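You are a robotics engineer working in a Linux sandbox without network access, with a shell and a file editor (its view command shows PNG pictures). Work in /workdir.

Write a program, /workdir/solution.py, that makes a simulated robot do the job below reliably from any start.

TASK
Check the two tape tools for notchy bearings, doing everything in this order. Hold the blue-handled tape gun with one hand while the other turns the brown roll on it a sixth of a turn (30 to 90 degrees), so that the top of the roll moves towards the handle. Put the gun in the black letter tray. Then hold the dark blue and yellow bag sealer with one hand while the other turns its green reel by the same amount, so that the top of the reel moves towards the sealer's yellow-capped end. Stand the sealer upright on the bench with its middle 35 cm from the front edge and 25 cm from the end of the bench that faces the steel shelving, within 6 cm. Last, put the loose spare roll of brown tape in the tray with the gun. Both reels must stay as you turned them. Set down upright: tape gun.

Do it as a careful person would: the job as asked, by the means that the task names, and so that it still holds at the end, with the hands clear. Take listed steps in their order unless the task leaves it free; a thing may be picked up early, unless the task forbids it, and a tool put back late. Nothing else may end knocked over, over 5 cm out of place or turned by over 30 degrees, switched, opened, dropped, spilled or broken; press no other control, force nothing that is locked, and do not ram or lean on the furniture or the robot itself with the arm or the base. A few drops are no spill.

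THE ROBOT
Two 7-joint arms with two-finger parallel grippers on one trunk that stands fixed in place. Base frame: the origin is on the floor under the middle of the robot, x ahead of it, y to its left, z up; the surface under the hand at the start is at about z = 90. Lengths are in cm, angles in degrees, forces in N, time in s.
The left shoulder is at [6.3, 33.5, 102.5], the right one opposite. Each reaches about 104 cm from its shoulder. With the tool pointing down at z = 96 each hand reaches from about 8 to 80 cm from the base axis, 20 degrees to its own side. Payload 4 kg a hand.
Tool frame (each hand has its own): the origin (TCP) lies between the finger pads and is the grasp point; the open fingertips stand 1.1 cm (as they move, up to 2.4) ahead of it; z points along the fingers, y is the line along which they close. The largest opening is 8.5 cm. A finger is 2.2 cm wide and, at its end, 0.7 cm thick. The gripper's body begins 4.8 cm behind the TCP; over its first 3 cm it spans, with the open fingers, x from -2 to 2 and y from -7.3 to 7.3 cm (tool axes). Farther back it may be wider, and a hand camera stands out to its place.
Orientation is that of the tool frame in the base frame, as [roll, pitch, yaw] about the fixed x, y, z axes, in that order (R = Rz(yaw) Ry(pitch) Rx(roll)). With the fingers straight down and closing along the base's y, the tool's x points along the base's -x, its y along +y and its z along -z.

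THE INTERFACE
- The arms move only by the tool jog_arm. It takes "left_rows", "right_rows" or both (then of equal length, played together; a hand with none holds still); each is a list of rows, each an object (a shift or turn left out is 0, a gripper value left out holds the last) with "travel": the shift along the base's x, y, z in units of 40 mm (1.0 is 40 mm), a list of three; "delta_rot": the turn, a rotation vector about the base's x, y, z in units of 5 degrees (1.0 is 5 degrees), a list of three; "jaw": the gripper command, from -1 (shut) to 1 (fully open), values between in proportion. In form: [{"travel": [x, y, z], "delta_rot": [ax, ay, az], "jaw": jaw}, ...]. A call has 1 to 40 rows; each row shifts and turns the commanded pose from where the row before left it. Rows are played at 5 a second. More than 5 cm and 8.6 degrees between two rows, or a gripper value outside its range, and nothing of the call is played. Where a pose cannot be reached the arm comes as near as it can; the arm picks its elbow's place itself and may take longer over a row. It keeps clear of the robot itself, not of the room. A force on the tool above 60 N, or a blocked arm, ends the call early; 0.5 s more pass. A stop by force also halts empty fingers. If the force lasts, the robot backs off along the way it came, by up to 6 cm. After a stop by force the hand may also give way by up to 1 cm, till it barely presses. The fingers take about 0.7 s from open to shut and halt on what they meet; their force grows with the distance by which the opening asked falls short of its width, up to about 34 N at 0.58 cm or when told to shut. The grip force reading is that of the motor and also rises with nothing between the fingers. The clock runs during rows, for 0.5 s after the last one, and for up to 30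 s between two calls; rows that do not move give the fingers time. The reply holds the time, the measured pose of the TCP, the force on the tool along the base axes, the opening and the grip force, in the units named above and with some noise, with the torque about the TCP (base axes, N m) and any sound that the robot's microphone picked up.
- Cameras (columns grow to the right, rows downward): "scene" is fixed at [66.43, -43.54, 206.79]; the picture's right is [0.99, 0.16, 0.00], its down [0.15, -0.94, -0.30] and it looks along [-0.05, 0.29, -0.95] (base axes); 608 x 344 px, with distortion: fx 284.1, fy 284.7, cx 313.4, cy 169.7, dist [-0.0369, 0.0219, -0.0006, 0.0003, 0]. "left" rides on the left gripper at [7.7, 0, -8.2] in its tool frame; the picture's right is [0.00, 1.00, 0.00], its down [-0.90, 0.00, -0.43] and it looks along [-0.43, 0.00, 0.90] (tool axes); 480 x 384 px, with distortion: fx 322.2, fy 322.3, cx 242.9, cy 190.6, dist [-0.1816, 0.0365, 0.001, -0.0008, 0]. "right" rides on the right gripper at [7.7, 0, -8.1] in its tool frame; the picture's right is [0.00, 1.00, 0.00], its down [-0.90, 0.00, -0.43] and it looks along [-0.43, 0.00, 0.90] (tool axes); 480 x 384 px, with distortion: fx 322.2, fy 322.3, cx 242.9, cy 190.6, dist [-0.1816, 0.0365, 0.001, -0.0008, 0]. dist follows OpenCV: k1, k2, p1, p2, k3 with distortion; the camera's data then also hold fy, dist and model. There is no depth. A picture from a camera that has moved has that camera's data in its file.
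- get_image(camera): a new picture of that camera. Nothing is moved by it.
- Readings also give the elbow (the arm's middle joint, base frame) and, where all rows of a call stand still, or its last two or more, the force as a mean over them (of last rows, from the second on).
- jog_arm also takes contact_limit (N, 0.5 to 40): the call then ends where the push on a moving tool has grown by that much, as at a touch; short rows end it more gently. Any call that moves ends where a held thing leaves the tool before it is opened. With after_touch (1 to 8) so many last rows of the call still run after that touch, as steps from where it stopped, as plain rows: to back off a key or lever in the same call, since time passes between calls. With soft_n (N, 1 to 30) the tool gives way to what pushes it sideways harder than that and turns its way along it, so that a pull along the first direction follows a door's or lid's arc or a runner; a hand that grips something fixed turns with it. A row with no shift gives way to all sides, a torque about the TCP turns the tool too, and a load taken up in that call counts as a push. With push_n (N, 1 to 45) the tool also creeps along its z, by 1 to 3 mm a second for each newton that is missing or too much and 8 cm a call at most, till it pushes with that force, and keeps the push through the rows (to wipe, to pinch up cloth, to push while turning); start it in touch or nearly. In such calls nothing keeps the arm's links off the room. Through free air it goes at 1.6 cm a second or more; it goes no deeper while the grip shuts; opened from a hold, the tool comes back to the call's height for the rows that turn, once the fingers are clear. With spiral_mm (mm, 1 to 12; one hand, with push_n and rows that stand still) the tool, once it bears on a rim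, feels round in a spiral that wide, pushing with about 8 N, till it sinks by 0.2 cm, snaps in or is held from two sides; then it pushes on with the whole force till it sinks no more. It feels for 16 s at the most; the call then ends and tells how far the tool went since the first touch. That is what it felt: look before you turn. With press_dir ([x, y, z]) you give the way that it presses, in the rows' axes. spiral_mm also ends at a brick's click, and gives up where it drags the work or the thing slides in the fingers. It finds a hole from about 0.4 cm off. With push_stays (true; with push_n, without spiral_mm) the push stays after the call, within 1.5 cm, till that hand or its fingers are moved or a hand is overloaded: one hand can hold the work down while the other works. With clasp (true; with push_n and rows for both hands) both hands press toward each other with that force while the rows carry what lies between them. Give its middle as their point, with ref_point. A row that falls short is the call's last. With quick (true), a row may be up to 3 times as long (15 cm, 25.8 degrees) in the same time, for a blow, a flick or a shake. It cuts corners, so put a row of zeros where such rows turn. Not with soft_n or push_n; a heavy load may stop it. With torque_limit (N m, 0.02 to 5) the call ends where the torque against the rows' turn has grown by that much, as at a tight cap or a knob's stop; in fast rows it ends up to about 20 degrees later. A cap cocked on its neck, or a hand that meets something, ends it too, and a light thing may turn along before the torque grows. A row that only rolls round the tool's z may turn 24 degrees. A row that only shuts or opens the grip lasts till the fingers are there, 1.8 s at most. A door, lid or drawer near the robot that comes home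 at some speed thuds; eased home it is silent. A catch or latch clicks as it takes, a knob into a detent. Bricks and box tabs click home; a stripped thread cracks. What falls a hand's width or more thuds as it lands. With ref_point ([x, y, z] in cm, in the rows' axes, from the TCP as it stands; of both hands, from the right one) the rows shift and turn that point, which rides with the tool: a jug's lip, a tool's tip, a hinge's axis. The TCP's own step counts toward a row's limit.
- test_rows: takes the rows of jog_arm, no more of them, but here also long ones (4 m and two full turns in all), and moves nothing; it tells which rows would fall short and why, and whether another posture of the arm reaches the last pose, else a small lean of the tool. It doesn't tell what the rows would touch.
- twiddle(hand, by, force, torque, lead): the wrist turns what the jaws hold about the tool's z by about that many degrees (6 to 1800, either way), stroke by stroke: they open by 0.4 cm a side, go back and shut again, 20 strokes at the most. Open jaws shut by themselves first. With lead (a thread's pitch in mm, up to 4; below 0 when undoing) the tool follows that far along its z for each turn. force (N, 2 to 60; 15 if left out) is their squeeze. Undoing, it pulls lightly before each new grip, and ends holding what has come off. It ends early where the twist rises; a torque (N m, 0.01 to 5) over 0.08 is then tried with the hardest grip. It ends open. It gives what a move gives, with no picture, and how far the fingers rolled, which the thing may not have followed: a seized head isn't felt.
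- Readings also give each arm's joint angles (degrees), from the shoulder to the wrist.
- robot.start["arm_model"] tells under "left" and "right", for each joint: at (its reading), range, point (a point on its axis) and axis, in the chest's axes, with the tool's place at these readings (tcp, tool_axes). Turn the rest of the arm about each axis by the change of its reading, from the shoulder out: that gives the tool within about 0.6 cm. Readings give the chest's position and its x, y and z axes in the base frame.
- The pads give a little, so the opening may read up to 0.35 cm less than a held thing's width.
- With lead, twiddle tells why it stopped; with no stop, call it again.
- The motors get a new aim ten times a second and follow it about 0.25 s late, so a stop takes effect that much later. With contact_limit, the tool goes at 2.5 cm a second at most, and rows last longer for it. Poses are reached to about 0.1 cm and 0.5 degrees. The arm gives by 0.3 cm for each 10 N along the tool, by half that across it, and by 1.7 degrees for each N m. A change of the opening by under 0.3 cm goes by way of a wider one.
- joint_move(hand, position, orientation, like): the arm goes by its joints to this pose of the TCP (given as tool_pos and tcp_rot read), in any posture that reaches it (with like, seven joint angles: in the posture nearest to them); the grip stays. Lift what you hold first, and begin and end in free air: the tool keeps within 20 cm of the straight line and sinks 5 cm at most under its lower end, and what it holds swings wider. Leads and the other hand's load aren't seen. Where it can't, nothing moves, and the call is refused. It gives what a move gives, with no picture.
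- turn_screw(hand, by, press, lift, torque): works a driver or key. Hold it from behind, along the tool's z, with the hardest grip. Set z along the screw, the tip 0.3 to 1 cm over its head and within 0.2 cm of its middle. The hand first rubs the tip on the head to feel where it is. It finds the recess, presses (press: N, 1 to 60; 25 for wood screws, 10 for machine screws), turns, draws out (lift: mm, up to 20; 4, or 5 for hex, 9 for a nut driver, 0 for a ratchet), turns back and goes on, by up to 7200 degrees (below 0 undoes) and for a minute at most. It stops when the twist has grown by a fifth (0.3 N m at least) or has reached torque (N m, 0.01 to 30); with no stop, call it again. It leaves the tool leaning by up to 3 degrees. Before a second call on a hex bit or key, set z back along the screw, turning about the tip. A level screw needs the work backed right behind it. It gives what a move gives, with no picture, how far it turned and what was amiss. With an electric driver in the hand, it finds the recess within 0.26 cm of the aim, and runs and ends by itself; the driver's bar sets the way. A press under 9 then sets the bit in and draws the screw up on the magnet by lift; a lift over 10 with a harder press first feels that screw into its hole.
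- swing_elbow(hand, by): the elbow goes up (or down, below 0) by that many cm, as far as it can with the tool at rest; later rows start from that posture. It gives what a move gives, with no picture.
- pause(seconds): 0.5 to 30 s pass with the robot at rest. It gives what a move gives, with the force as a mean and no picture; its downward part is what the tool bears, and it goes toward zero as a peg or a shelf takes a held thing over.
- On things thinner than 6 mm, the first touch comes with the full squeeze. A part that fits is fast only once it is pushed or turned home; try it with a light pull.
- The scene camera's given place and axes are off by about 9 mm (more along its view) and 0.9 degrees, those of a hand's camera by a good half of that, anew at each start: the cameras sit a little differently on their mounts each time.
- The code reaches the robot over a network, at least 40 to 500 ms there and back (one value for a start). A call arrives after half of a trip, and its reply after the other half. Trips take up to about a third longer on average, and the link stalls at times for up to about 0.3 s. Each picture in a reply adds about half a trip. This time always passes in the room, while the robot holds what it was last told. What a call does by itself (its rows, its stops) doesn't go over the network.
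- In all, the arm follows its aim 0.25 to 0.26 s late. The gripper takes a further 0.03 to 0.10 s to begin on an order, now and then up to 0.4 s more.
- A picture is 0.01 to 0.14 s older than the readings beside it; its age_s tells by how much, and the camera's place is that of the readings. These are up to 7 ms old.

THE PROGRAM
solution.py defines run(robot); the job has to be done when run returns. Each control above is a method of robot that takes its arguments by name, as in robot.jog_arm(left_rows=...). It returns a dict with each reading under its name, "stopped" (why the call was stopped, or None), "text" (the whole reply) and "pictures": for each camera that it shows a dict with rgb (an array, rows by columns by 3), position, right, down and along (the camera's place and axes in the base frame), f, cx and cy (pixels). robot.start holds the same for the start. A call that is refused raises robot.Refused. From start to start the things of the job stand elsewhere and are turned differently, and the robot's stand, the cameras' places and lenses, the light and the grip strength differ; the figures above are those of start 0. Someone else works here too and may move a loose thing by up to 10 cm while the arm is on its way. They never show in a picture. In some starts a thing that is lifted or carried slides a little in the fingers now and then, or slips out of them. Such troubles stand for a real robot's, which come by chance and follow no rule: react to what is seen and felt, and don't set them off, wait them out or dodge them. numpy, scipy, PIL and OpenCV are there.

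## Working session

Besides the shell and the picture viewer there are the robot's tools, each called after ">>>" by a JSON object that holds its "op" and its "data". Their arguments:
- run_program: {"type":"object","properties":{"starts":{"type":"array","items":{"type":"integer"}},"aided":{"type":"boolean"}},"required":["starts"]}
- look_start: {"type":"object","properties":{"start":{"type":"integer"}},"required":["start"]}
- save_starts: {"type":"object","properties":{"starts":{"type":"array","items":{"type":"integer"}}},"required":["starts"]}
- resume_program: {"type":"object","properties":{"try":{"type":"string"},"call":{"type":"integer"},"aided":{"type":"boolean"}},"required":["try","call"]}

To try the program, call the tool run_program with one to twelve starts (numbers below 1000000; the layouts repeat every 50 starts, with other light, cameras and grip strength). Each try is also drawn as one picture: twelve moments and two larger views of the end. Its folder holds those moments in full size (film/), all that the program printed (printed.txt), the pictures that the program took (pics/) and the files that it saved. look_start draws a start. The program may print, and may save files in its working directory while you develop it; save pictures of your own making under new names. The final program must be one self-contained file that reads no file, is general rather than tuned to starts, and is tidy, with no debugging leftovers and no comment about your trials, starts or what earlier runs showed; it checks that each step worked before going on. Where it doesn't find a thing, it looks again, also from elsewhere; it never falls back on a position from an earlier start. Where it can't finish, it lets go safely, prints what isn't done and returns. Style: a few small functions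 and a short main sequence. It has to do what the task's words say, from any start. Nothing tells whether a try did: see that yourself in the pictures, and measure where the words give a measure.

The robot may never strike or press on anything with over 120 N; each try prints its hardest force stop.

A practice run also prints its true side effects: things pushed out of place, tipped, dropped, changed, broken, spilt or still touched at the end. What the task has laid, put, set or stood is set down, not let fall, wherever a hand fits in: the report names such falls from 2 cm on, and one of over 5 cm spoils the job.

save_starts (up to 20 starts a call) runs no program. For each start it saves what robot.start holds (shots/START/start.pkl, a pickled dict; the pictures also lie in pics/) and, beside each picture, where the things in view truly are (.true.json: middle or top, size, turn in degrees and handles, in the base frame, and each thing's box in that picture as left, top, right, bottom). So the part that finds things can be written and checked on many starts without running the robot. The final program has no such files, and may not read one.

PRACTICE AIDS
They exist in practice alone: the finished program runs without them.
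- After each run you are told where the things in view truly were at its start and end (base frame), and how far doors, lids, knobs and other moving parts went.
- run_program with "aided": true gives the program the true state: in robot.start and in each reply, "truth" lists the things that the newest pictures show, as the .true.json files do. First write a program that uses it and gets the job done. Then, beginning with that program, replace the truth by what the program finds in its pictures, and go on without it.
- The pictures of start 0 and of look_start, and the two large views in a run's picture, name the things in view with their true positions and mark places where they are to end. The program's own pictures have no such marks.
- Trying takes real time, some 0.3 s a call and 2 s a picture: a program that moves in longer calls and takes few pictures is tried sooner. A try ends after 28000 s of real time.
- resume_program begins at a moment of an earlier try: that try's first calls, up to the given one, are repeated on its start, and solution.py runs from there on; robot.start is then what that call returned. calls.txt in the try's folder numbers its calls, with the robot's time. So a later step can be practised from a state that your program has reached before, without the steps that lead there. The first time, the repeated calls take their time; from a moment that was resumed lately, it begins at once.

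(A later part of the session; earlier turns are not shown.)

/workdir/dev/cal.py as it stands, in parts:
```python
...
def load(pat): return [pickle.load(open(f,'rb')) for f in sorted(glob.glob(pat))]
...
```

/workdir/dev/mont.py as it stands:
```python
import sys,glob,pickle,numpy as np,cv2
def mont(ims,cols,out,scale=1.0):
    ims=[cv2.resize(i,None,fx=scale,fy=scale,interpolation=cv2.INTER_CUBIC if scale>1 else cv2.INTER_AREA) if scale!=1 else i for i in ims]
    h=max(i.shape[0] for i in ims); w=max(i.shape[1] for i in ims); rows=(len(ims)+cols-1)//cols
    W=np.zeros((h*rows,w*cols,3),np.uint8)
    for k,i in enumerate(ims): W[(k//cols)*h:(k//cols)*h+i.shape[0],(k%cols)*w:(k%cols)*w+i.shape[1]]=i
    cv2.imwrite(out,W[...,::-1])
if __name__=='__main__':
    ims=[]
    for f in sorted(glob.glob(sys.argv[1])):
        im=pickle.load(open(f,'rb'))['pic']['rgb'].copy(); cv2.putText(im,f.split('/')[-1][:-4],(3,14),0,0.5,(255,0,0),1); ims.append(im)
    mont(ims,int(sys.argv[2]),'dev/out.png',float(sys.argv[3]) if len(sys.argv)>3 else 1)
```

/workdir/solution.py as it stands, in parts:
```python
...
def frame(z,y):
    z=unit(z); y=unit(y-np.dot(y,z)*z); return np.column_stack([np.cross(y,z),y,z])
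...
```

>>> {"op": "run_program", "data": {"starts": [3], "aided": true}}

```text
start 3: the program ran to its end; ended at 85 s after 36 calls; force stops 0; side effects: none; picture: runs/006_start3/film.png
truly, at the start (base frame, cm): tape gun middle [55.1, -22.1, 97.5], turned -7.0 degrees; tape gun reel middle [55.8, -13.9, 100.2], turned to 0.0 degrees (shut 0.0, open 360.0); card tray top [82.0, 2.0, 90.4], turned -90.0 degrees; bag neck sealer middle [60.5, 31.6, 97.7], turned 120.0 degrees; sealer tape reel middle [52.6, 27.1, 99.5], turned to -0.0 degrees (shut 0.0, open 360.0); packing bench end top [78.5, -33.5, 90.0], turned -90.0 degrees; parcel tape roll middle [49.1, 5.8, 92.4], turned 105.0 degrees; returns card tray middle [82.0, 2.0, 93.2], turned -90.0 degrees; tape gun roller middle [55.9, -16.3, 91.7], turned to -0.0 degrees (shut 0.0, open 360.0)
truly, at the end (base frame, cm): tape gun middle [47.3, -32.4, 97.5], turned -6.0 degrees; tape gun reel middle [47.8, -24.1, 100.2], turned to 46.2 degrees (shut 0.0, open 360.0); card tray top [82.0, 2.0, 90.4], turned -90.0 degrees; bag neck sealer middle [60.5, 31.6, 97.7], turned 120.0 degrees; sealer tape reel middle [52.6, 27.1, 99.5], turned to -0.0 degrees (shut 0.0, open 360.0); packing bench end top [78.5, -33.5, 90.0], turned -90.0 degrees; parcel tape roll middle [49.1, 5.8, 92.4], turned 105.0 degrees; returns card tray middle [82.0, 2.0, 93.2], turned -90.0 degrees; tape gun roller middle [48.0, -26.5, 91.7], turned to -7.4 degrees (shut 0.0, open 360.0)
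truly, parts that move: tape gun reel turns from 0 (shut) to 360 (open) degrees: 0 at the start, 0 to 46.2 on the way, 46.2 at the end; sealer tape reel turns from 0 (shut) to 360 (open) degrees: -0 at the start, -0 to -0 on the way, -0 at the end; tape gun roller turns from 0 (shut) to 360 (open) degrees: -0 at the start, -7.4 to 9.3 on the way, -7.4 at the end
2 {'centre': [55.3, -22.6, 97.6], 'yaw': -6.0, 'tilt': 1} {'centre': [56.0, -14.3, 100.2], 'now': 13.0}
th20 None [56.37, -11.79, 106.3] F [1.4, 5.7, 6.9] T [0.07, 0.02, 0.01] w 0.0 18.9 {'centre': [55.3, -22.6, 97.6], 'yaw': -6.0, 'tilt': 0} {'centre': [55.9, -14.3, 100.2], 'now': 31.2}
th10 None [56.19, -12.83, 106.53] F [1.8, 3.7, 6.7] T [0.04, 0.0, -0.02] w 0.0 18.1 {'centre': [55.3, -22.5, 97.5], 'yaw': -6.0, 'tilt': 0} {'centre': [55.9, -14.2, 100.2], 'now': 46.2}
off None [56.2, -12.45, 108.79] F [0.7, 0.3, -0.6] T [-0.01, 0.02, -0.03] w 0.0 18.3 {'centre': [55.3, -22.3, 97.6], 'yaw': -6.0, 'tilt': 1} {'centre': [56.0, -14.0, 100.2], 'now': 46.2}
lift None [54.77, -24.68, 97.16] F [-0.8, 0.6, -3.0] T [-0.22, 0.04, 0.02] w 2.9 23.7 {'centre': [55.4, -22.1, 100.5], 'yaw': -6.0, 'tilt': 2} {'centre': [56.1, -13.8, 102.9], 'now': 46.2}
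lift None [54.77, -24.67, 97.14] F [0.2, 0.4, -4.8] T [-0.2, 0.01, -0.03] w 2.9 23.6 {'centre': [55.4, -22.1, 100.4], 'yaw': -6.0, 'tilt': 2} {'centre': [56.1, -13.8, 102.9], 'now': 46.2}
lift None [54.74, -24.68, 104.15] F [-0.1, -1.1, -4.5] T [-0.2, 0.04, 0.01] w 2.9 23.6 {'centre': [55.4, -22.1, 107.4], 'yaw': -6.0, 'tilt': 2} {'centre': [56.1, -13.8, 109.9], 'now': 46.2}
lift None [46.66, -34.58, 104.28] F [0.3, -0.7, -3.5] T [-0.23, 0.02, 0.01] w 2.9 23.4 {'centre': [47.3, -32.0, 107.6], 'yaw': -6.0, 'tilt': 2} {'centre': [48.0, -23.7, 110.0], 'now': 46.2}
lift None [46.73, -34.54, 104.28] F [-0.5, -0.7, -4.5] T [-0.18, 0.02, 0.01] w 2.9 23.8 {'centre': [47.4, -32.0, 107.6], 'yaw': -6.0, 'tilt': 2} {'centre': [48.1, -23.7, 110.0], 'now': 46.2}
stopped stopped in row 27 (right hand): the force on the tool changed by as much as was asked; the commanded pose now lies on the row's line, as far along as the tool got
down stopped in row 27 (right hand): the force on the tool changed by as much as was asked; the commanded pose now lies on the row's line, as far along as the tool got [46.79, -34.87, 94.36] F [0.2, -0.1, -4.3] T [-0.19, 0.01, -0.02] w 2.97 23.4 {'centre': [47.4, -32.4, 97.7], 'yaw': -6.0, 'tilt': 2} {'centre': [48.1, -24.1, 100.2], 'now': 46.2}
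open None [46.82, -34.88, 94.41] F [0.2, -0.1, 0.6] T [0.01, 0.02, 0.0] w 6.4 0.1 {'centre': [47.3, -32.4, 97.5], 'yaw': -6.0, 'tilt': 0} {'centre': [47.8, -24.1, 100.2], 'now': 46.2}
away None [46.09, -40.01, 103.15] F [-1.0, 0.3, -1.0] T [0.01, 0.02, 0.04] w 6.4 0.1 {'centre': [47.3, -32.4, 97.5], 'yaw': -6.0, 'tilt': 0} {'centre': [47.8, -24.1, 100.2], 'now': 46.2}
```

```bash
cd /workdir; head -c 2600 runs/006_start3/printed.txt | cut -c1-330; python3 dev/mont.py 'runs/006_start3/*.pkl' 4
```

```text
go right [-13.  23.  -0.  74. -30.  87.  98.] 59.2 [-13.  23.   1.  73. -30.  88.  99.]
down None [54.76, -24.59, 94.15] F [-1.2, -0.5, 0.1] T [-0.02, 0.02, 0.01] w 6.45 0.0 {'centre': [55.1, -22.1, 97.5], 'yaw': -7.0, 'tilt': 0} {'centre': [55.8, -13.9, 100.2], 'now': 0.0}
grip None [54.71, -24.58, 94.15] F [-2.0, 0.5, -0.3] T [0.01, -0.02, 0.04] w 2.96 24.1 {'centre': [55.3, -22.1, 97.5], 'yaw': -6.0, 'tilt': 0} {'centre': [55.7, -13.8, 100.2], 'now': -0.0}
go left [ 10.  37.  -0.  93. -93.  79. 130.] 51.1 [  8.  37.  -2.  93. -92.  79. 130.]
go left [  66.   15.   -0.  135.  155.   58. -168.] 29.7 [  60.   15.   -6.  136.  155.   59. -166.]
go left [ 18.  36.  -0.  51. -39.  85. -10.] 66.4 [ 17.  36.  -1.  51. -38.  85. -10.]
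stopped stopped in row 15 (left hand): the force on the tool changed by as much as was asked; the commanded pose now lies on the row's line, as far along as the tool got
touch stopped in row 15 (left hand): the force on the tool changed by as much as was asked; the commanded pose now lies on the row's line, as far along as the tool got [56.93, -7.99, 102.39] F [-0.3, 0.8, -0.1] T [-0.01, 0.03, 0.0] w 0.0 17.9 {'centre': [55.3, -22.4, 97.6], 'yaw': -6.0, 'tilt': 1} {'centre': [55.9, -14.1, 100.2]
rr 6.3201928903869815
th60 None [56.85, -8.36, 103.32] F [1.1, 2.8, -0.4] T [0.03, 0.01, 0.01] w 0.0 18.3 {'centre': [55.3, -22.4, 97.6], 'yaw': -6.0, 'tilt': 1} {'centre': [55.9, -14.1, 100.2], 'now': 0.0}
th50 None [56.7, -8.94, 104.35] F [0.5, 3.3, 0.0] T [0.03, -0.02, -0.01] w 0.0 17.5 {'centre': [55.3, -22.5, 97.6], 'yaw': -6.0, 'tilt': 1} {'centre': [56.0, -14.2, 100.2], 'now': 0.1}
th40 None [56.63, -9.75, 105.18] F [-0.3, 4.4, 2.3] T [-0.02, 0.02, -0.01] w 0.0 13.9 {'centre': [55.3, -22.5, 97.6], 'yaw': -6.0, 'tilt': 1} {'centre': [56.0, -14.2, 100.2], 'now': 1.5}
th30 None [56.6, -10.59, 105.81] F [-0.1, 6.0, 5.1] T [0.07, 0.02, -0.03] w 0.0 18.2 {'centre': [55.3, -22.6, 97.6], 'yaw': -6.0, 'tilt': 1} {'centre': [56.0, -14.3, 100.2], 'now': 13.0}
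th20 None [56.37, -11.79, 106.3] F [1.4, 5.7, 6.9] T [0.07, 0.02, 0.01] w 0.0 18.9 {'centre': [55.3, -22.6, 97.6], 'yaw': -6.0, 'tilt': 0} {'centre': [55.9, -14.3, 100.2], 'now': 31.2}
th10 None [56.19, -12.83, 106.53] F [1.8, 3.7, 6.7] T [0.04, 0.0, -0.02] w 0.0 18.1 {'centre': [55.3, -22.5, 97.5], 'yaw': -6.0, 'tilt': 0} {'centre': [55.9, -14.2, 100.2], 'now': 46.2}
off None [56.2, -12.45, 108.79] F [0.7, 0.3, -0.6] T [-0.01, 0.02, -0.03] w 0.0 18.3 {'centre': [55.3, -22.3, 97.6], 'yaw': -6.0, 'tilt': 1} {'centre': [56.0, -14.0, 100.2], 'now': 46.2}
lift None [54.77, -24.
```

View /workdir/dev/out.png

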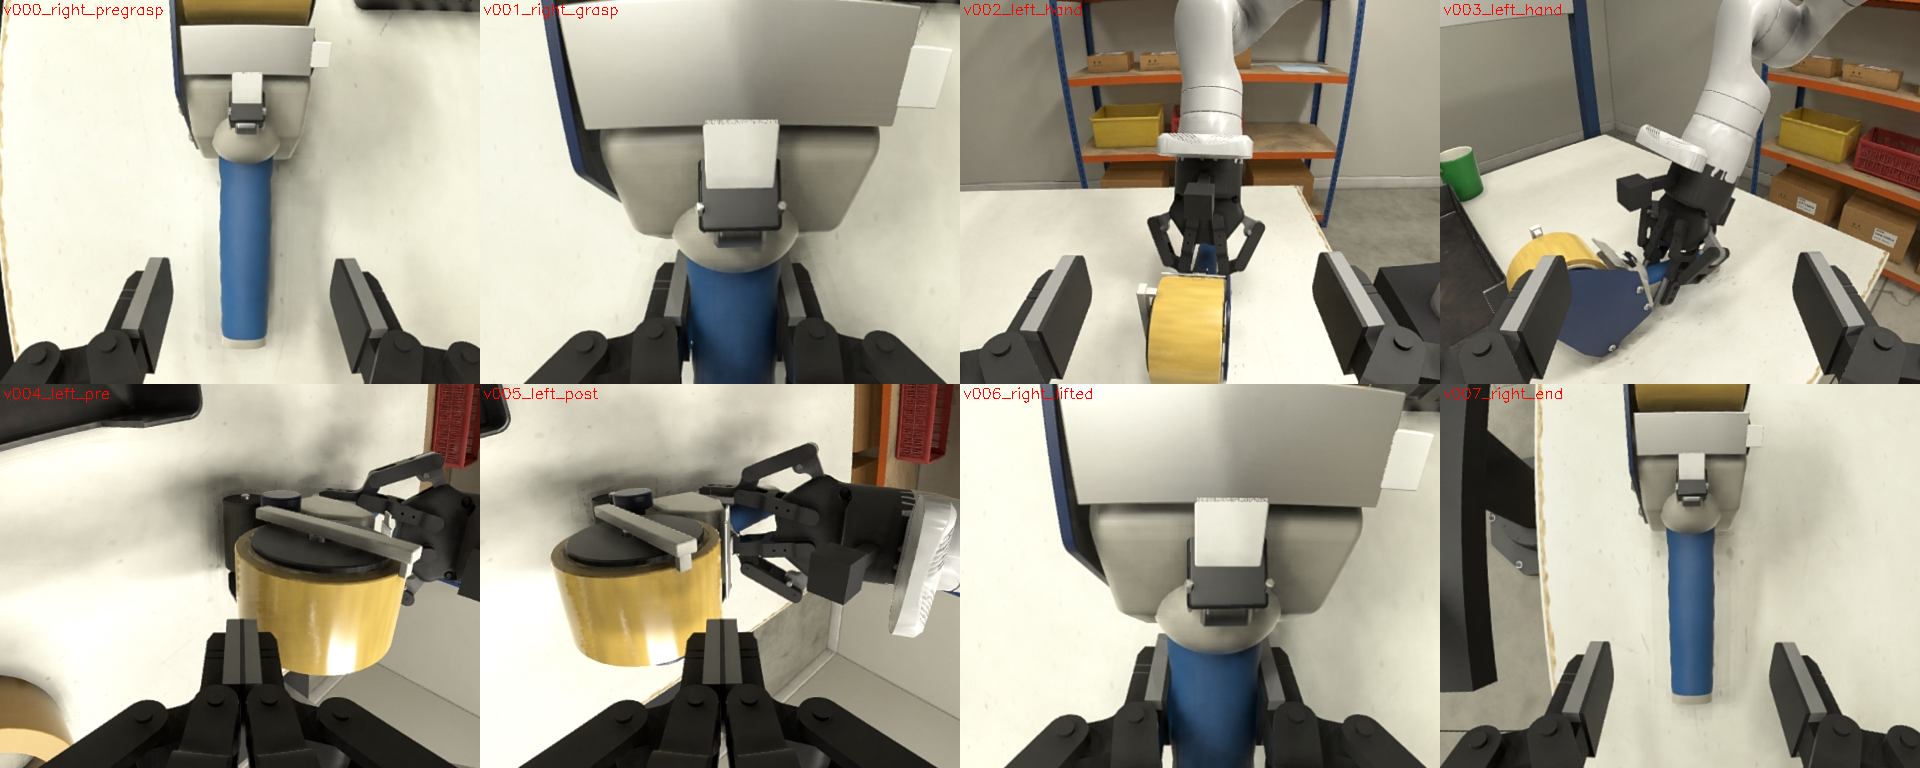

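```bash
cd /workdir
mkdir -p src; cat > src/a_geom.py <<'E'
"""Turn the reels of a tape gun and a bag sealer, then put both tools and a spare roll away.

Poses are 4 x 4 matrices in centimetres; most helpers take stacks of them.
"""
from dataclasses import dataclass
from itertools import product

import cv2
import numpy as np
from scipy.spatial.transform import Rotation

BENCH_Z = 90.0
HANDS = ("left", "right")
SIDE = {"left": 1, "right": -1}


class Trouble(Exception):
    """A step went wrong in a way that a fresh look and another try may cure."""


class GiveUp(Exception):
    """The job cannot be finished."""


# ---------------------------------------------------------------- geometry

def shift(x=0.0, y=0.0, z=0.0):
    offset = np.stack(np.broadcast_arrays(x, y, z), -1)
    pose = np.tile(np.eye(4), offset.shape[:-1] + (1, 1))
    pose[..., :3, 3] = offset
    return pose


def spin(axis, degrees):
    angle = np.radians(degrees)
    i, j = {"x": (1, 2), "y": (2, 0), "z": (0, 1)}[axis]
    pose = np.tile(np.eye(4), np.shape(angle) + (1, 1))
    pose[..., i, i] = pose[..., j, j] = np.cos(angle)
    pose[..., j, i], pose[..., i, j] = np.sin(angle), -np.sin(angle)
    return pose


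def standing(x, y, yaw, z=BENCH_Z):
    return shift(x, y, z) @ spin("z", yaw)


def moved(pose, offset):
    pose = pose.copy()
    pose[..., :3, 3] += offset
    return pose


def apply(pose, points):
    return points @ np.swapaxes(pose[..., :3, :3], -1, -2) + pose[..., None, :3, 3]


def yaw_of(pose):
    """Heading of a thing, taken from its long axis y."""
    return np.degrees(np.arctan2(-pose[..., 0, 1], pose[..., 1, 1]))


def wrap(degrees):
    return (degrees + 180) % 360 - 180


def dot(a, b):
    return (a * b).sum(-1)


def length(v):
    return np.linalg.norm(v, axis=-1)


def rotation_between(a, b):
    return Rotation.from_matrix(b[:3, :3] @ a[:3, :3].T).as_rotvec(degrees=True)


def grid(*axes):
    return np.array(list(product(*axes)), float).T


UP = np.array([0.0, 0.0, 1.0])
DOWN = spin("z", 90) @ spin("x", 180)  # fingers down, closing along x, camera on the +y side


E
cat > src/b_models.py <<'E'
# ---------------------------------------------------------------- the things

@dataclass(eq=False)
class Thing:
    """A thing's shape in its own frame (origin under its middle) and where it was last seen."""
    name: str
    blocks: list             # upright rounded boxes: x, y, half x, half y, corner radius, top
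    grips: np.ndarray = None  # tool poses that hold it
    grip_costs: np.ndarray = None
    width: float = 0.0       # between the pads
    opening: float = 0.0     # of the fingers on the way in and out
    weight: float = 0.0
    reel: tuple = None       # y and z of its axis, radius, sideways lean allowed to a finger on it
    pose: np.ndarray = None


def tape_gun():
    """The roll is at +y and the handle, which slopes by 14 degrees, at -y."""
    tilt, lean = grid((25, 35, 45, 55), (-30, -15, 0, 15, 30))
    grips = (shift(0, -3.1, 4.1) @ spin("x", 14) @ spin("y", lean) @ spin("x", tilt - 14)
             @ DOWN @ shift(z=-0.5))
    return Thing("tape gun",
                 blocks=[(0, 6, 3.3, 6.5, 0.5, 15.1), (0, -6, 1.7, 5.7, 0.5, 6.5)],
                 grips=grips, grip_costs=abs(tilt - 30) / 25 + abs(lean) / 15,
                 width=2.95, opening=6.0, weight=4.2, reel=(8.3, 10.2, 4.1, 30))


def bag_sealer():
    """The reel is at +y and the yellow cap at -y."""
    tilt, way = grid((-10, 10, 25, 40), (0, 180))
    grips = shift(0, -1.0, 12.9) @ spin("z", way) @ spin("x", tilt) @ DOWN
    return Thing("bag sealer",
                 blocks=[(0, 0.85, 1.8, 12.25, 0.3, 15.4), (0, -1.4, 3.85, 10, 0.3, 7.0)],
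                 grips=grips, grip_costs=abs(tilt - 10) / 25,
                 width=2.2, opening=6.0, weight=6.0, reel=(9.05, 9.5, 4.0, 15))


def spare_roll():
    """It is held by its wall, with one finger in the core."""
    tilt, way, around = grid((10, 25, 40), (0, 180), range(0, 360, 30))
    grips = spin("z", around) @ shift(4.55, 0, 4.0) @ spin("z", way) @ spin("x", tilt) @ DOWN @ shift(z=-0.4)
    return Thing("spare roll", blocks=[(0, 0, 5.4, 5.4, 5.4, 4.8)],
                 grips=grips, grip_costs=abs(tilt - 10) / 15,
                 width=1.7, opening=4.2, weight=1.5)


def letter_tray():
    walls = [(x, 0, 0.4, 17.25, 0, 6.5) for x in (-12.4, 12.4)]
    walls += [(0, y, 12.75, 0.4, 0, 6.5) for y in (-16.9, 16.9)]
    return Thing("letter tray", blocks=walls)


TRAY_FLOOR = np.array([12.0, 16.5, 0.4])  # half sizes and height of the floor inside


E
cat > src/d_plan.py <<'E'
# ---------------------------------------------------------------- reach and clearance

UPPER_ARM, FOREARM, WRIST_TO_TCP = 42.08, 31.43, 30.95
FULL_REACH = 71.5
CLEAR_Z = BENCH_Z + 19   # a hand this high is above everything within reach
TRAVEL_Z = BENCH_Z + 28
FINGERTIP = 2.35         # of the shut fingers, ahead of the TCP


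def shoulder(hand):
    return np.array([6.2, 33.5 * SIDE[hand], 102.5])


def wrist(tool):
    return tool[..., :3, 3] - WRIST_TO_TCP * tool[..., :3, 2]


def posture(hand, tool):
    """Joint angles that reach a tool pose with the elbow up, and the elbow's place."""
    x, z = tool[..., :3, 0], tool[..., :3, 2]
    w = wrist(tool) - shoulder(hand)
    span = np.clip(length(w), 11, UPPER_ARM + FOREARM - 0.1)
    heading = np.arctan2(w[..., 1], w[..., 0])
    bend = np.arccos((span ** 2 - UPPER_ARM ** 2 - FOREARM ** 2) / (2 * UPPER_ARM * FOREARM))
    pitch = np.arccos(w[..., 2] / length(w)) - np.arctan2(FOREARM * np.sin(bend), UPPER_ARM + FOREARM * np.cos(bend))
    upper, fore = (np.stack([np.cos(heading) * np.sin(a), np.sin(heading) * np.sin(a), np.cos(a)], -1)
                   for a in (pitch, pitch + bend))
    hinge = np.stack([-np.sin(heading), np.cos(heading), 0 * heading], -1)
    axis = np.cross(fore, z)
    outward = np.cross(z, axis)
    twist = np.arctan2(dot(np.cross(hinge, axis), fore), dot(hinge, axis))
    roll = np.arctan2(dot(np.cross(outward, x), z), dot(outward, x))
    flex = np.arccos(np.clip(dot(fore, z), -1, 1))
    side = SIDE[hand]
    joints = np.stack([-side * heading, pitch, 0 * pitch, bend, side * twist, flex, side * roll], -1)
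    return np.degrees(joints), shoulder(hand) + UPPER_ARM * upper


def strain(hand, tool):
    """0 for an easy pose, growing towards the arm's limits, infinite beyond them."""
    joints = abs(posture(hand, tool)[0])
    span = length(wrist(tool) - shoulder(hand))
    used = np.stack([(span - 62) / (FULL_REACH - 62), (38 - span) / 9, (26 - wrist(tool)[..., 0]) / 10,
                     (joints[..., 4] - 80) / 45, (joints[..., 5] - 95) / 14, (30 - joints[..., 5]) / 18,
                     (joints[..., 6] - 110) / 45], -1).clip(0)
    return np.where(used.max(-1) > 1, np.inf, (used ** 2).sum(-1))


def raised(hand, tool, height):
    """The tool pose lifted to at least this height, and drawn in as far as the reach demands."""
    tool = moved(tool, UP * np.maximum(height - tool[..., 2, 3:], 0))
    w = wrist(tool) - shoulder(hand)
    allowed = np.sqrt(np.maximum((FULL_REACH - 1) ** 2 - w[..., 2:] ** 2, 0))
    level = w * (1, 1, 0)
    return moved(tool, level * np.minimum(allowed / length(level)[..., None] - 1, 0))


def way_out(hand, tool):
    """Two poses by which open fingers leave a grip: just off the thing, then above everything."""
    y = tool[..., :3, 1]
    off = moved(tool, 4.5 * (UP - y * y[..., 2:]))
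    back = np.maximum(CLEAR_Z - off[..., 2, 3:], 3) / np.maximum(-off[..., 2:3, 2], 0.5)
    return off, raised(hand, moved(off, -back * off[..., :3, 2]), CLEAR_Z)


def hand_balls(opening):
    """Balls (x, y, z, radius) that cover the gripper, its camera and the wrist."""
    half = opening / 2
    tip = FINGERTIP - 1.25 * (opening / 8.5) ** 2
    finger = [(half + 0.35, tip - 0.45, 0.5), (half + 0.6, tip - 2, 0.7),
              (half + 1.1, tip - 3.8, 1.1), (half * 0.55 + 3.4, -4.2, 1.2), (5.9, -6.6, 1.4)]
    balls = [(x * (1.2 - min(r, 1.2)), side * y, z, r) for y, z, r in finger for x in (-1, 1) for side in (-1, 1)]
    balls += [(0, y, -6.8, 2.3) for y in (-3, 0, 3)] + [(0, 0, z, 4.5) for z in range(-12, -33, -4)]
    balls += [(8.3, 0, -9.5, 2.5), (6.5, -2.5, -17, 3), (6.5, 2.5, -17, 3)]
    return np.unique(np.array(balls, float), axis=0)


def arm_balls(hand, tool, opening):
    balls = hand_balls(opening)
    elbow = posture(hand, tool)[1]
    links = np.vstack([np.linspace(shoulder(hand), elbow, 8), np.linspace(elbow, wrist(tool), 7)])
    return np.vstack([apply(tool, balls[:, :3]), links]), np.r_[balls[:, 3], np.full(len(links), 5.0)]


def outline(thing):
    """Points round a thing's footprint, in its own frame."""
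    points = []
    for x, y, half_x, half_y, radius, _ in thing.blocks:
        corners = np.array([(1, 1), (-1, 1), (-1, -1), (1, -1), (1, 1)]) * (half_x, half_y)
        edge = np.vstack([np.linspace(a, b, int(length(b - a) / 1.5) + 1, endpoint=False)
                          for a, b in zip(corners, corners[1:])])
        core = edge.clip(radius - corners[0], corners[0] - radius)
        edge = core + (edge - core) * radius / np.maximum(length(edge - core), 1e-6)[:, None]
        points.append(np.c_[edge + (x, y), np.zeros(len(edge))])
    return np.vstack(points)


def distance_to(things, points):
    """Distance of each point from the nearest of these things."""
    nearest = np.full(points.shape[:-1], 99.0)
    for thing in things:
        local = apply(np.linalg.inv(thing.pose), points)
        for x, y, half_x, half_y, radius, top in thing.blocks:
            aside = np.hypot(np.maximum(abs(local[..., 0] - x) - half_x + radius, 0),
                             np.maximum(abs(local[..., 1] - y) - half_y + radius, 0)) - radius
            nearest = np.minimum(nearest, np.hypot(np.maximum(aside, 0), np.maximum(local[..., 2] - top, 0)))
    return nearest


def hand_gap(things, tool, opening):
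    balls = hand_balls(opening)
    centres = apply(tool, balls[:, :3])
    return (np.minimum(distance_to(things, centres), centres[..., 2] - BENCH_Z + 0.5) - balls[:, 3]).min(-1)


def crowding(gap, least, ample):
    """0 with ample room, growing as the gap narrows, infinite below the least."""
    return np.where(gap < least, np.inf, 3 * (np.maximum(ample - gap, 0) / (ample - least)) ** 2)


def grip_costs(hand, thing, tool, others):
    """How awkward it is to take or leave a thing at these tool poses."""
    cost = strain(hand, tool)
    fine = np.isfinite(cost)
    if fine.any():
        at = tool[fine]
        off, above = way_out(hand, at)
        stages = [at, (at + off) / 2, off, (2 * off + above) / 3, (off + 2 * above) / 3]
        gap = np.min([hand_gap(others, stage, thing.opening) for stage in stages], 0)
        cost[fine] += crowding(gap, 0.6, 2.0) + (strain(hand, off) + strain(hand, above)) / 4
    return cost


# ---------------------------------------------------------------- planning

@dataclass
class Carry:
    hand: str
    grip: np.ndarray
    path: np.ndarray  # poses of the thing, from where it stands to where it is set down
    cost: float


@dataclass
class Turn:
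    hand: str         # the one that holds
    grip: np.ndarray
    finger: np.ndarray  # the other hand's pose in mid-stroke, in the thing's frame
    cost: float


def other(hand):
    return HANDS[hand == "left"]


def carry_path(hand, thing, grip, start, goal, others):
    """The cheapest way for a held thing that stays low and clear, with its cost."""
    best, best_cost = None, np.inf
    a, b = start[:3, 3], goal[:3, 3]
    turn = wrap(yaw_of(goal) - yaw_of(start))
    part = np.linspace(0, 1, int(max(length(b - a) / 2.5, abs(turn) / 8)) + 4)
    aside = np.cross(UP, b - a) / max(length(b - a), 1)
    footprint = outline(thing)
    heights = BENCH_Z + np.array([2.5, 7.0, 8.7, 17.5])
    for yaw, bow in product((turn, turn - np.copysign(360, turn)), (0, -8, 8, -16, 16)):
        places = a + part[:, None] * (b - a) + bow * np.sin(np.pi * part)[:, None] * aside
        levels = standing(places[:, 0], places[:, 1], yaw_of(start) + yaw * part, heights[:, None])
        free = ((distance_to(others, apply(levels, footprint)).min(-1) > 1.5)
                & (hand_gap(others, levels @ grip, thing.width) > 1.5))
        free[:, [0, -1]] = True
        free = np.logical_and.accumulate(free[::-1])[::-1]
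        if not free[-1].all():
            continue
        level = free.argmax(0)
        level = np.maximum(level[1:], level[:-1])
        steps = np.arange(len(level))
        path = np.stack([levels[level, steps], levels[level, steps + 1]], 1).reshape(-1, 4, 4)
        roll = posture(hand, path @ grip)[0][:, 6]
        cost = (strain(hand, path @ grip).max() / 2 + abs(bow) / 16 + abs(yaw) / 180
                + (heights[level] - heights[0]).max() / 4 + (heights[level] - heights[0]).mean() / 4)
        if cost < best_cost and abs(np.diff(roll)).max() < 60:
            best, best_cost = np.concatenate([start[None], path, goal[None]]), cost
    return best, best_cost


def plan_carry(thing, start, goals, goal_costs, others, hands=HANDS):
    """Choose a hand, a grip and one of the goals, or return None."""
    options = []
    for hand in hands:
        taking = thing.grip_costs + grip_costs(hand, thing, start @ thing.grips, others)
        for g in np.argsort(taking)[:24]:
            if np.isfinite(taking[g]):
                cost = taking[g] + goal_costs + grip_costs(hand, thing, goals @ thing.grips[g], others)
                cost += abs(wrap(yaw_of(goals) - yaw_of(start))) / 180
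                options += [(cost[k], hand, g, k) for k in np.argsort(cost)[:3] if np.isfinite(cost[k])]
    best = None
    for rank, (cost, hand, g, k) in enumerate(sorted(options)[:30]):
        if best and rank > 5:
            break
        path, path_cost = carry_path(hand, thing, thing.grips[g], start, goals[k], others)
        if path is not None and (best is None or cost + path_cost < best.cost):
            best = Carry(hand, thing.grips[g], path, cost + path_cost)
    return best


STROKE = 60.0  # degrees


def reel_stroke(thing, finger):
    """The way of a shut fingertip that rolls the reel's top towards -y: tool poses and the rim's
    normals, in the thing's frame. The tip bears with one edge, then flat, then with the other edge."""
    y, z, radius, _ = thing.reel
    middle = np.arctan2(finger[1, 3] - y, finger[2, 3] - z)
    tangent = np.array([0, np.cos(middle), -np.sin(middle)])
    flat = 1.1 * abs(tangent @ finger[:3, 0]) + 0.7 * abs(tangent @ finger[:3, 1])
    along = np.linspace(1, -1, 9) * radius * np.radians(STROKE) / 2
    angle = middle + (along - along.clip(-flat, flat)) / radius
    normals = np.stack([0 * angle, np.sin(angle), np.cos(angle)], -1)
    offsets = radius * (normals - normals[4]) + along.clip(-flat, flat)[:, None] * tangent
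    return moved(np.tile(finger, (9, 1, 1)), offsets), normals


def finger_way(hand, tools, normals):
    """Poses by which the turning hand comes to the rim and leaves it again."""
    near, off = moved(tools[0], 2.5 * normals[0]), moved(tools[-1], 2.5 * normals[-1])
    away = -5 * tools[0, :3, 2]
    return raised(hand, moved(near, away), CLEAR_Z), near, off, raised(hand, moved(off, away), CLEAR_Z)


def plan_turn(thing, pose, others):
    """Choose the holding hand, its grip and the pose of the turning hand, or return None."""
    y, z, radius, max_lean = thing.reel
    angle, lean, roll = grid((35, 50), range(-max_lean, max_lean + 1, 15), (-90, 0, 90))
    fingers = (shift(0, y, z) @ spin("x", -angle) @ shift(z=radius + 0.6 * abs(np.sin(np.radians(lean))))
               @ spin("y", lean) @ spin("z", roll + 180) @ DOWN @ shift(z=-FINGERTIP))
    fingers[:, 0, 3] = np.sin(np.radians(lean)) * (FINGERTIP + 0.4)
    best = None
    for hand in HANDS:
        turner = other(hand)
        holding = thing.grip_costs + grip_costs(hand, thing, pose @ thing.grips, others)
        turning = abs(lean) / 20 + 0.3 * (roll == 0) + strain(turner, pose @ fingers)
        costs = holding[:, None] + turning
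        for index in np.argsort(costs, None)[:40]:
            g, f = np.unravel_index(index, costs.shape)
            if not costs[g, f] < (best.cost if best else np.inf):
                break
            tools, normals = reel_stroke(thing, fingers[f])
            tools, normals = pose @ tools, normals @ pose[:3, :3].T
            way = np.array([tools[0], tools[-1], *finger_way(turner, tools, normals)])
            held, held_radii = arm_balls(hand, pose @ thing.grips[g], thing.width)
            apart = min((length(centres[:, None] - held) - radii[:, None] - held_radii).min()
                        for centres, radii in (arm_balls(turner, tool, 0) for tool in way))
            cost = (costs[g, f] + strain(turner, way).max() / 2 + crowding(apart, 2.5, 6.0)
                    + crowding(hand_gap(others, way, 0).min(), 1.5, 3.0))
            if cost < (best.cost if best else np.inf):
                best = Turn(hand, thing.grips[g], fingers[f], cost)
    return best


def bench_spots(thing, corner, others, xs, ys, yaws):
    """Poses on the free bench, given from its corner, and how crowded each is."""
    spots = corner @ standing(*grid(xs, ys, yaws), 0.0)
    points = apply(spots, outline(thing))
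    gap = np.minimum(distance_to(others, points).min(-1), apply(np.linalg.inv(corner), points)[..., :2].min((-1, -2)))
    for item in others:
        half = np.max([np.abs(block[:2]) + block[2:4] for block in item.blocks], 0)
        gap[(abs(apply(np.linalg.inv(item.pose), spots[:, :3, 3])[:, :2]) < half).all(-1)] = 0
    cost = crowding(gap, 2.0, 5.0)
    return spots[np.isfinite(cost)], cost[np.isfinite(cost)]


def plan_relay(thing, corner, others, plan_next):
    """A carry to a free spot on the bench from which the next step can be done, or None."""
    spots, costs = bench_spots(thing, corner, others, range(10, 36, 5), range(20, 86, 5), range(0, 360, 20))
    costs += length(spots[:, :3, 3] - thing.pose[:3, 3]) / 30 + abs(wrap(yaw_of(spots) - yaw_of(thing.pose))) / 180
    for hand in HANDS:
        costs += (thing.grip_costs + strain(hand, spots[:, None] @ thing.grips)).min(-1).clip(0, 6)
    best, found = None, 0
    for k in np.argsort(costs)[:150]:
        carry = plan_carry(thing, thing.pose, spots[k:k + 1], costs[k:k + 1], others)
        following = carry and plan_next(spots[k])
        if following:
            carry.cost += following.cost
            best = carry if best is None or carry.cost < best.cost else best
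            found += 1
            if found == 6:
                break
    return best


def tray_spots(thing, tray, others, yaws):
    """Poses on the tray's floor, and how crowded each is."""
    x, y, yaw = grid(np.arange(-7.5, 8, 1.25), np.arange(-10, 10.1, 2), yaws)
    local = standing(x, y, yaw, TRAY_FLOOR[2])
    points = apply(local, outline(thing))
    gap = np.minimum((TRAY_FLOOR[:2] - abs(points[..., :2])).min((-1, -2)),
                     distance_to(others, apply(tray.pose, points)).min(-1))
    cost = crowding(gap, 1.0, 3.0)
    return tray.pose @ local[np.isfinite(cost)], cost[np.isfinite(cost)]


def room_left(thing, spots, tray):
    """Radius of the widest free circle that each spot leaves on the tray's floor."""
    x, y = grid(np.arange(-6, 6.1, 0.5), np.arange(-10, 10.1, 1))
    centres = apply(np.linalg.inv(spots), apply(tray.pose, np.c_[x, y, 0 * x]))
    at_origin = Thing(thing.name, thing.blocks, pose=np.eye(4))
    return np.minimum(distance_to([at_origin], centres), np.minimum(TRAY_FLOOR[0] - abs(x), TRAY_FLOOR[1] - abs(y))).max(-1)


E
cat > dev/plan_test.py <<'E'
import json,sys,time
exec(''.join(open(f'/workdir/src/{n}.py').read() for n in ['a_geom','b_models','d_plan']))
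NAMES={'tape gun':'tape gun','bag sealer':'bag neck sealer','spare roll':'parcel tape roll','letter tray':'returns card tray'}
def layout(s):
    T={}
    for c in ['scene','left','right']:
        for t in json.load(open(f'/workdir/shots/{s}/pics/000_{c}.true.json'))['things']: T.setdefault(t['name'],t)
    things=[tape_gun(),bag_sealer(),spare_roll(),letter_tray()]
    for th in things:
        t=T[NAMES[th.name]]; th.pose=standing(t['centre'][0],t['centre'][1],t['yaw'])
    b=T['packing bench end']['top']
    return things,standing(b[0]-43.5,b[1]-21.5,0)
def P(p): return '(%.0f,%.0f,%.0f)'%(p[0,3],p[1,3],yaw_of(p))
def step(th,things,corner,plan,limit=6):
    others=[t for t in things if t is not th]; p=plan(th.pose); s=''
    if p is None or p.cost>limit+3:
        r=plan_relay(th,corner,others,plan)
        if r is not None and (p is None or plan(r.path[-1]).cost+2<p.cost):
            th.pose=r.path[-1]; s='relay%s%s h%.0f '%(r.hand[0],P(th.pose),r.path[:,2,3].max()-90); p=plan(th.pose)
    if p is None: return s+'FAIL'
    s+='%s%.1f'%(p.hand[0],p.cost)
    if isinstance(p,Carry): th.pose=p.path[-1]; s+=P(th.pose)+'h%.0f'%(p.path[:,2,3].max()-90)
    return s
def sim(s,things,corner):
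    gun,sealer,roll,tray=things; O=lambda th:[t for t in things if t is not th]; out=[]; t0=time.time()
    out.append(step(gun,things,corner,lambda p:plan_turn(gun,p,O(gun)),3))
    sp,c=tray_spots(gun,tray,[sealer,roll],range(0,360,10)); c=c+crowding(room_left(gun,sp,tray),6.6,8.0); sp,c=sp[np.isfinite(c)],c[np.isfinite(c)]
    out.append(step(gun,things,corner,lambda p:plan_carry(gun,p,sp,c,O(gun)),9))
    out.append(step(sealer,things,corner,lambda p:plan_turn(sealer,p,O(sealer)),3))
    sp,c=bench_spots(sealer,corner,O(sealer),[35],[25],range(0,360,15))
    out.append(step(sealer,things,corner,lambda p:plan_carry(sealer,p,sp,c,O(sealer)),9))
    sp,c=tray_spots(roll,tray,[gun,sealer],range(0,360,30))
    out.append(step(roll,things,corner,lambda p:plan_carry(roll,p,sp,c,O(roll)),9))
    print(s,' | '.join(out),'%.0fs'%(time.time()-t0),flush=True)
if __name__=='__main__':
    for s in eval(sys.argv[1]): sim(s,*layout(s))
E
export OMP_NUM_THREADS=1; (python3 dev/plan_test.py 'range(0,8)' & python3 dev/plan_test.py '[28,37,45,47,49,8,13]'; wait)
```

```text
0 r0.2 | r4.4(82,1,-60)h9 | l2.3 | r4.6(70,-30,105)h9 | l5.0(74,7,180)h9 1s
28 relayr(60,-25,-160) h2 l1.7 | r5.0(85,-2,-80)h9 | l1.0 | r4.6(75,-30,135)h7 | l6.4(79,7,120)h9 3s
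37 FAIL | FAIL | l2.0 | FAIL | l8.1(81,16,176)h18 7s
45 FAIL | FAIL | relayl(60,15,180) h2 l0.6 | r5.0(75,-30,135)h9 | l4.7(79,2,90)h9 2s
47 FAIL | FAIL | l2.4 | FAIL | l4.8(84,24,28)h9 6s
1 r0.2 | r4.2(79,4,-47)h9 | l0.8 | r4.0(70,-30,150)h7 | relayr(50,-15,120) h2 l8.4(83,-6,163)h9 27s
2 r1.9 | relayr(65,-20,-100) h2 l4.4(92,4,-110)h9 | relayl(55,30,180) h2 l0.0 | relayl(55,20,160) h2 r4.3(80,-30,120)h7 | r8.9(86,-3,-0)h9 4s
3 r0.2 | r4.3(82,1,-60)h9 | l0.1 | relayl(55,25,120) h2 r4.1(70,-30,120)h9 | l5.4(74,7,90)h9 1s
49 relayr(60,-10,-140) h2 l2.0 | l5.0(86,10,-132)h9 | l1.3 | relayl(55,-5,180) h7 r1.9(80,-30,120)h2 | relayl(65,5,20) h2 l9.6(87,20,38)h9 18s
8 r1.1 | relayr(65,-20,-100) h2 l4.9(88,17,-136)h9 | l1.8 | r3.4(80,-30,105)h7 | l7.8(91,27,-56)h9 2s
13 r1.7 | r12.0(87,20,-27)h9 | l0.1 | r3.5(75,-25,135)h9 | l6.1(80,31,53)h9 0s
4 r1.0 | r5.3(87,2,-36)h9 | l0.9 | r5.1(75,-30,135)h9 | FAIL 24s
5 r2.1 | r4.3(86,3,-39)h9 | l2.9 | r3.8(75,-35,105)h9 | FAIL 24s
6 FAIL | FAIL | l0.0 | r6.3(80,-35,135)h9 | r5.2(84,-3,-90)h9 1s
7 relayr(60,-25,-160) h2 l1.7 | l5.2(92,-0,-110)h9 | l1.0 | relayl(60,15,140) h2 r4.2(80,-35,120)h7 | r10.2(84,-7,30)h9 4s
```

```bash
cd /workdir; python3 - <<'E'
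import re
s=open('src/b_models.py').read()
s=s.replace('''    tilt, lean = grid((25, 35, 45, 55), (-30, -15, 0, 15, 30))
    grips = (shift(0, -3.1, 4.1) @ spin("x", 14) @ spin("y", lean) @ spin("x", tilt - 14)
             @ DOWN @ shift(z=-0.5))
''','''    tilt, lean = grid((0, 12, 25, 35, 45, 55), (-40, -30, -15, 0, 15, 30, 40))
    camera_away = np.where(tilt < 20, 180, 0)  # an upright hand has no room for it over the roll
    grips = (shift(0, -3.1, 4.1) @ spin("x", 14) @ shift(y=-0.6 * (tilt == 0)) @ spin("y", lean)
             @ spin("x", tilt - 14) @ spin("z", camera_away) @ DOWN @ shift(z=-0.5))
''')
open('src/b_models.py','w').write(s)
s=open('src/d_plan.py').read()
i=s.index('def room_left')
s=s[:i]+'''def cost_to_follow(thing, spots, follower, tray):
    """For each of a thing's spots in the tray, how awkward it is to put the follower in as well."""
    places, costs = tray_spots(follower, tray, [], [0])
    tools = places[:, None] @ follower.grips
    costs = costs[:, None] + follower.grip_costs + np.minimum(*(grip_costs(h, follower, tools, [tray]) for h in HANDS))
    place, grip = np.nonzero(np.isfinite(costs) & (costs <= np.sort(costs)[:, 5:6]))
    tools, costs = tools[place, grip], costs[place, grip]
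    footprints = apply(places, outline(follower))
    result = np.full(len(spots), np.inf)
    for k, spot in enumerate(spots):
        there = [Thing(thing.name, thing.blocks, pose=spot)]
        cost = costs + crowding(distance_to(there, footprints).min(-1), 1.5, 3.0)[place]
        fine = np.argsort(cost)[:min(np.isfinite(cost).sum(), 20)]
        if len(fine):
            gap = np.minimum(*(hand_gap(there, moved(tools[fine], UP * h), follower.opening) for h in (0, 4.5)))
            result[k] = (cost[fine] + crowding(gap, 1.2, 2.5)).min()
    return result


'''
open('src/d_plan.py','w').write(s)
s=open('dev/plan_test.py').read()
s=s.replace("c=c+crowding(room_left(gun,sp,tray),6.6,8.0)","c=c+cost_to_follow(gun,sp,roll,tray)").replace("O(gun)),9)","O(gun)),14)")
open('dev/plan_test.py','w').write(s)
E
export OMP_NUM_THREADS=1; (python3 dev/plan_test.py 'range(0,50,2)' > /tmp/p0 & python3 dev/plan_test.py 'range(1,50,2)' >/tmp/p1; wait); sort -n /tmp/p0 /tmp/p1
```

```text
0 r0.2 | r6.1(84,1,-50)h9 | l2.3 | r4.6(70,-30,105)h9 | l3.6(74,6,180)h9 1s
1 r0.2 | r7.7(79,6,-47)h9 | l0.8 | r4.0(70,-30,150)h7 | relayl(55,10,120) h2 r7.6(82,-5,103)h9 9s
2 r1.3 | relayr(65,-20,-120) h2 l9.1(94,3,-130)h9 | relayl(55,30,180) h2 l0.0 | relayl(55,20,160) h2 r4.3(80,-30,120)h7 | r7.2(86,-3,-0)h9 5s
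3 r0.2 | r6.0(84,-0,-60)h9 | l0.1 | relayl(55,25,120) h2 r4.1(70,-30,120)h9 | l3.9(74,6,90)h9 2s
4 r1.0 | r9.8(88,-2,-46)h9 | l0.9 | r5.1(75,-30,135)h9 | relayl(65,0,80) h2 l6.7(84,11,84)h9 7s
5 r2.1 | r8.9(86,-1,-49)h9 | l2.9 | r3.8(75,-35,105)h9 | relayr(55,-10,180) h2 l6.2(83,12,171)h9 19s
6 r1.5 | relayr(60,-25,-140) h2 r9.6(92,-8,-80)h9 | l0.0 | r4.3(80,-35,120)h7 | r7.8(86,1,-60)h9 2s
7 relayr(60,-25,-160) h2 l1.7 | l10.5(94,-0,-110)h9 | l1.0 | relayl(60,15,140) h2 r4.2(80,-35,120)h7 | r9.0(84,-7,30)h9 4s
8 r1.1 | relayr(65,-20,-100) h2 l8.9(88,17,-136)h9 | l1.8 | r3.4(80,-30,105)h7 | l7.8(91,27,-56)h9 3s
9 r0.9 | r9.1(87,-2,-70)h9 | l0.8 | relayl(55,25,160) h2 r4.3(75,-30,135)h9 | l4.7(79,6,90)h9 2s
10 r0.2 | r5.5(80,-4,-48)h9 | l0.0 | r4.8(70,-30,120)h9 | l4.2(70,1,-178)h9 1s
11 r0.2 | r7.4(89,-4,-50)h9 | FAIL | FAIL | r7.1(77,-1,-90)h9 1s
12 r0.4 | r9.2(81,7,-37)h9 | l0.8 | relayl(50,-15,-160) h7 r1.0(70,-30,-135)h2 | relayl(55,10,60) h2 r9.6(86,-2,53)h9 10s
13 r1.7 | r15.9(87,20,-27)h9 | l0.1 | r3.5(75,-25,135)h9 | l6.1(80,31,53)h9 1s
14 r0.2 | r6.9(74,11,-39)h9 | relayl(50,30,180) h2 l0.0 | r4.8(70,-25,165)h9 | l6.1(80,1,-179)h9 2s
15 r2.7 | r5.5(84,-6,-60)h9 | l0.0 | r4.3(70,-35,150)h9 | l3.9(74,1,-150)h9 1s
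16 r0.2 | r11.1(87,-6,-32)h9 | relayl(50,10,180) h2 l0.2 | r3.9(75,-35,105)h7 | l7.8(83,8,-82)h9 2s
17 r1.0 | r7.2(89,6,-50)h9 | l1.5 | relayl(55,0,160) h2 r1.9(75,-25,120)h2 | l4.5(79,11,-150)h9 2s
18 r0.2 | r7.5(76,14,-35)h9 | l0.0 | relayl(50,5,160) h2 r1.4(70,-25,135)h2 | l8.1(79,4,125)h9 2s
19 r2.0 | r11.0(86,8,15)h9 | l2.0 | r4.0(75,-25,105)h7 | l6.0(78,1,55)h9 1s
20 r0.2 | r6.1(84,-6,-60)h9 | l1.7 | r3.7(70,-35,120)h9 | l4.7(74,1,-90)h9 1s
21 r0.7 | r8.1(87,3,-70)h9 | relayl(55,5,140) h7 l1.0 | r1.7(75,-25,120)h2 | l4.4(79,11,150)h9 1s
22 r0.2 | r10.3(88,-2,-39)h9 | relayl(50,15,180) h2 l0.1 | r4.4(75,-30,105)h9 | relayr(50,-15,60) h2 l8.0(84,10,151)h9 6s
23 r0.2 | r7.4(89,6,-50)h9 | relayl(55,30,160) h2 l0.1 | r5.0(75,-25,135)h7 | l4.6(79,11,-120)h9 2s
24 r0.2 | r8.1(79,-1,-37)h9 | l2.2 | relayl(60,20,120) h2 r4.6(75,-35,120)h9 | relayl(55,15,140) h2 r7.3(84,-12,113)h9 24s
25 r1.3 | r7.7(78,6,-41)h9 | relayl(45,15,180) h2 l0.1 | r3.8(70,-30,135)h9 | relayr(55,-10,-0) h2 l6.6(83,-4,-31)h9 8s
26 r0.2 | r7.0(89,1,-50)h9 | relayl(50,30,180) h2 l0.0 | r5.0(75,-30,135)h9 | l4.5(79,6,-60)h9 2s
27 relayr(50,-30,180) h2 l0.6 | l8.3(90,5,-173)h9 | l0.8 | r4.0(75,-35,135)h7 | l4.5(79,9,-83)h9 4s
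28 relayr(60,-25,-160) h2 l1.7 | r7.6(89,1,-50)h9 | l1.0 | r4.6(75,-30,135)h7 | l4.5(79,6,120)h9 4s
29 r2.5 | r7.1(89,-4,-50)h9 | relayl(50,20,180) h2 l0.0 | r4.5(75,-35,135)h9 | l7.0(79,2,90)h9 2s
30 r0.8 | r9.3(87,-2,-70)h9 | l1.8 | relayl(50,20,180) h2 r2.7(75,-30,135)h2 | l5.0(79,6,-30)h9 2s
31 r2.1 | r7.3(80,-3,-40)h9 | l0.4 | r6.1(75,-35,105)h9 | relayl(55,10,-120) h2 r6.9(85,-13,-150)h9 21s
32 r2.2 | r5.7(84,-6,-60)h9 | l0.9 | r3.4(70,-35,120)h7 | l4.4(74,1,90)h9 1s
33 r0.9 | r8.4(87,-2,-70)h9 | relayl(50,20,180) h2 l0.0 | r4.4(75,-30,135)h9 | l4.6(79,6,-120)h9 1s
34 r0.2 | r7.1(88,9,-51)h9 | l0.0 | r4.6(75,-25,150)h9 | l3.8(78,14,-91)h9 1s
35 r0.3 | r8.2(78,15,-29)h9 | l0.0 | r4.1(75,-25,135)h7 | relayr(60,-5,20) h2 l6.1(85,7,11)h9 12s
36 r1.6 | relayr(60,-25,-160) h2 l6.8(89,3,-130)h9 | l0.6 | r4.0(75,-30,135)h7 | l5.3(79,-2,-0)h9 2s
37 r4.2 | relayr(70,-25,-40) h2 r8.8(84,14,-44)h9 | l0.9 | r4.8(80,-35,120)h9 | l7.0(88,4,-124)h9 3s
38 r0.5 | r8.9(84,4,13)h9 | relayl(50,25,160) h2 l0.1 | r4.1(70,-35,150)h9 | r4.5(75,-4,-177)h9 2s
39 r1.7 | r7.8(79,4,7)h9 | l0.1 | r3.9(70,-35,135)h7 | r4.4(70,-4,177)h9 1s
40 r0.2 | r7.6(75,17,-40)h9 | l0.6 | r3.3(70,-30,150)h7 | l5.1(80,6,-160)h9 1s
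41 r2.2 | r7.3(89,-4,-50)h9 | relayl(50,20,180) h2 l0.0 | r4.1(75,-35,135)h7 | r6.7(79,-1,90)h9 2s
42 r0.2 | r7.4(89,6,-50)h9 | l0.9 | r3.7(75,-25,135)h9 | l4.1(79,11,-150)h9 1s
43 r0.6 | l14.4(86,7,-11)h9 | relayl(55,5,140) h7 l1.0 | r1.7(75,-25,120)h2 | l5.8(78,17,79)h9 1s
44 r0.8 | r9.8(89,-2,3)h9 | l2.0 | r3.6(75,-35,105)h9 | r5.1(79,-9,83)h9 1s
45 r1.5 | relayr(50,-10,-160) h2 l6.6(89,3,-130)h9 | relayl(50,-10,180) h9 l0.6 | r2.1(75,-30,120)h2 | r5.7(79,-2,60)h9 3s
46 r1.9 | r8.1(82,7,-49)h9 | l0.0 | r4.2(75,-30,105)h9 | relayr(55,-10,-0) h2 l7.2(86,-3,51)h9 9s
47 relayr(55,5,-0) h2 r1.2 | l12.3(86,22,-42)h9 | l1.6 | r2.7(80,-30,120)h2 | relayl(55,-10,-0) h2 l6.8(91,12,-32)h9 17s
48 r0.6 | r7.4(89,6,-50)h9 | relayl(55,30,160) h2 l0.1 | r4.9(75,-25,135)h9 | l4.1(79,11,-30)h9 2s
49 relayr(60,-10,-140) h2 l2.0 | l9.5(93,15,-172)h9 | l1.3 | relayl(55,-5,180) h7 r1.9(80,-30,120)h2 | l4.9(82,20,-22)h9 5s
```

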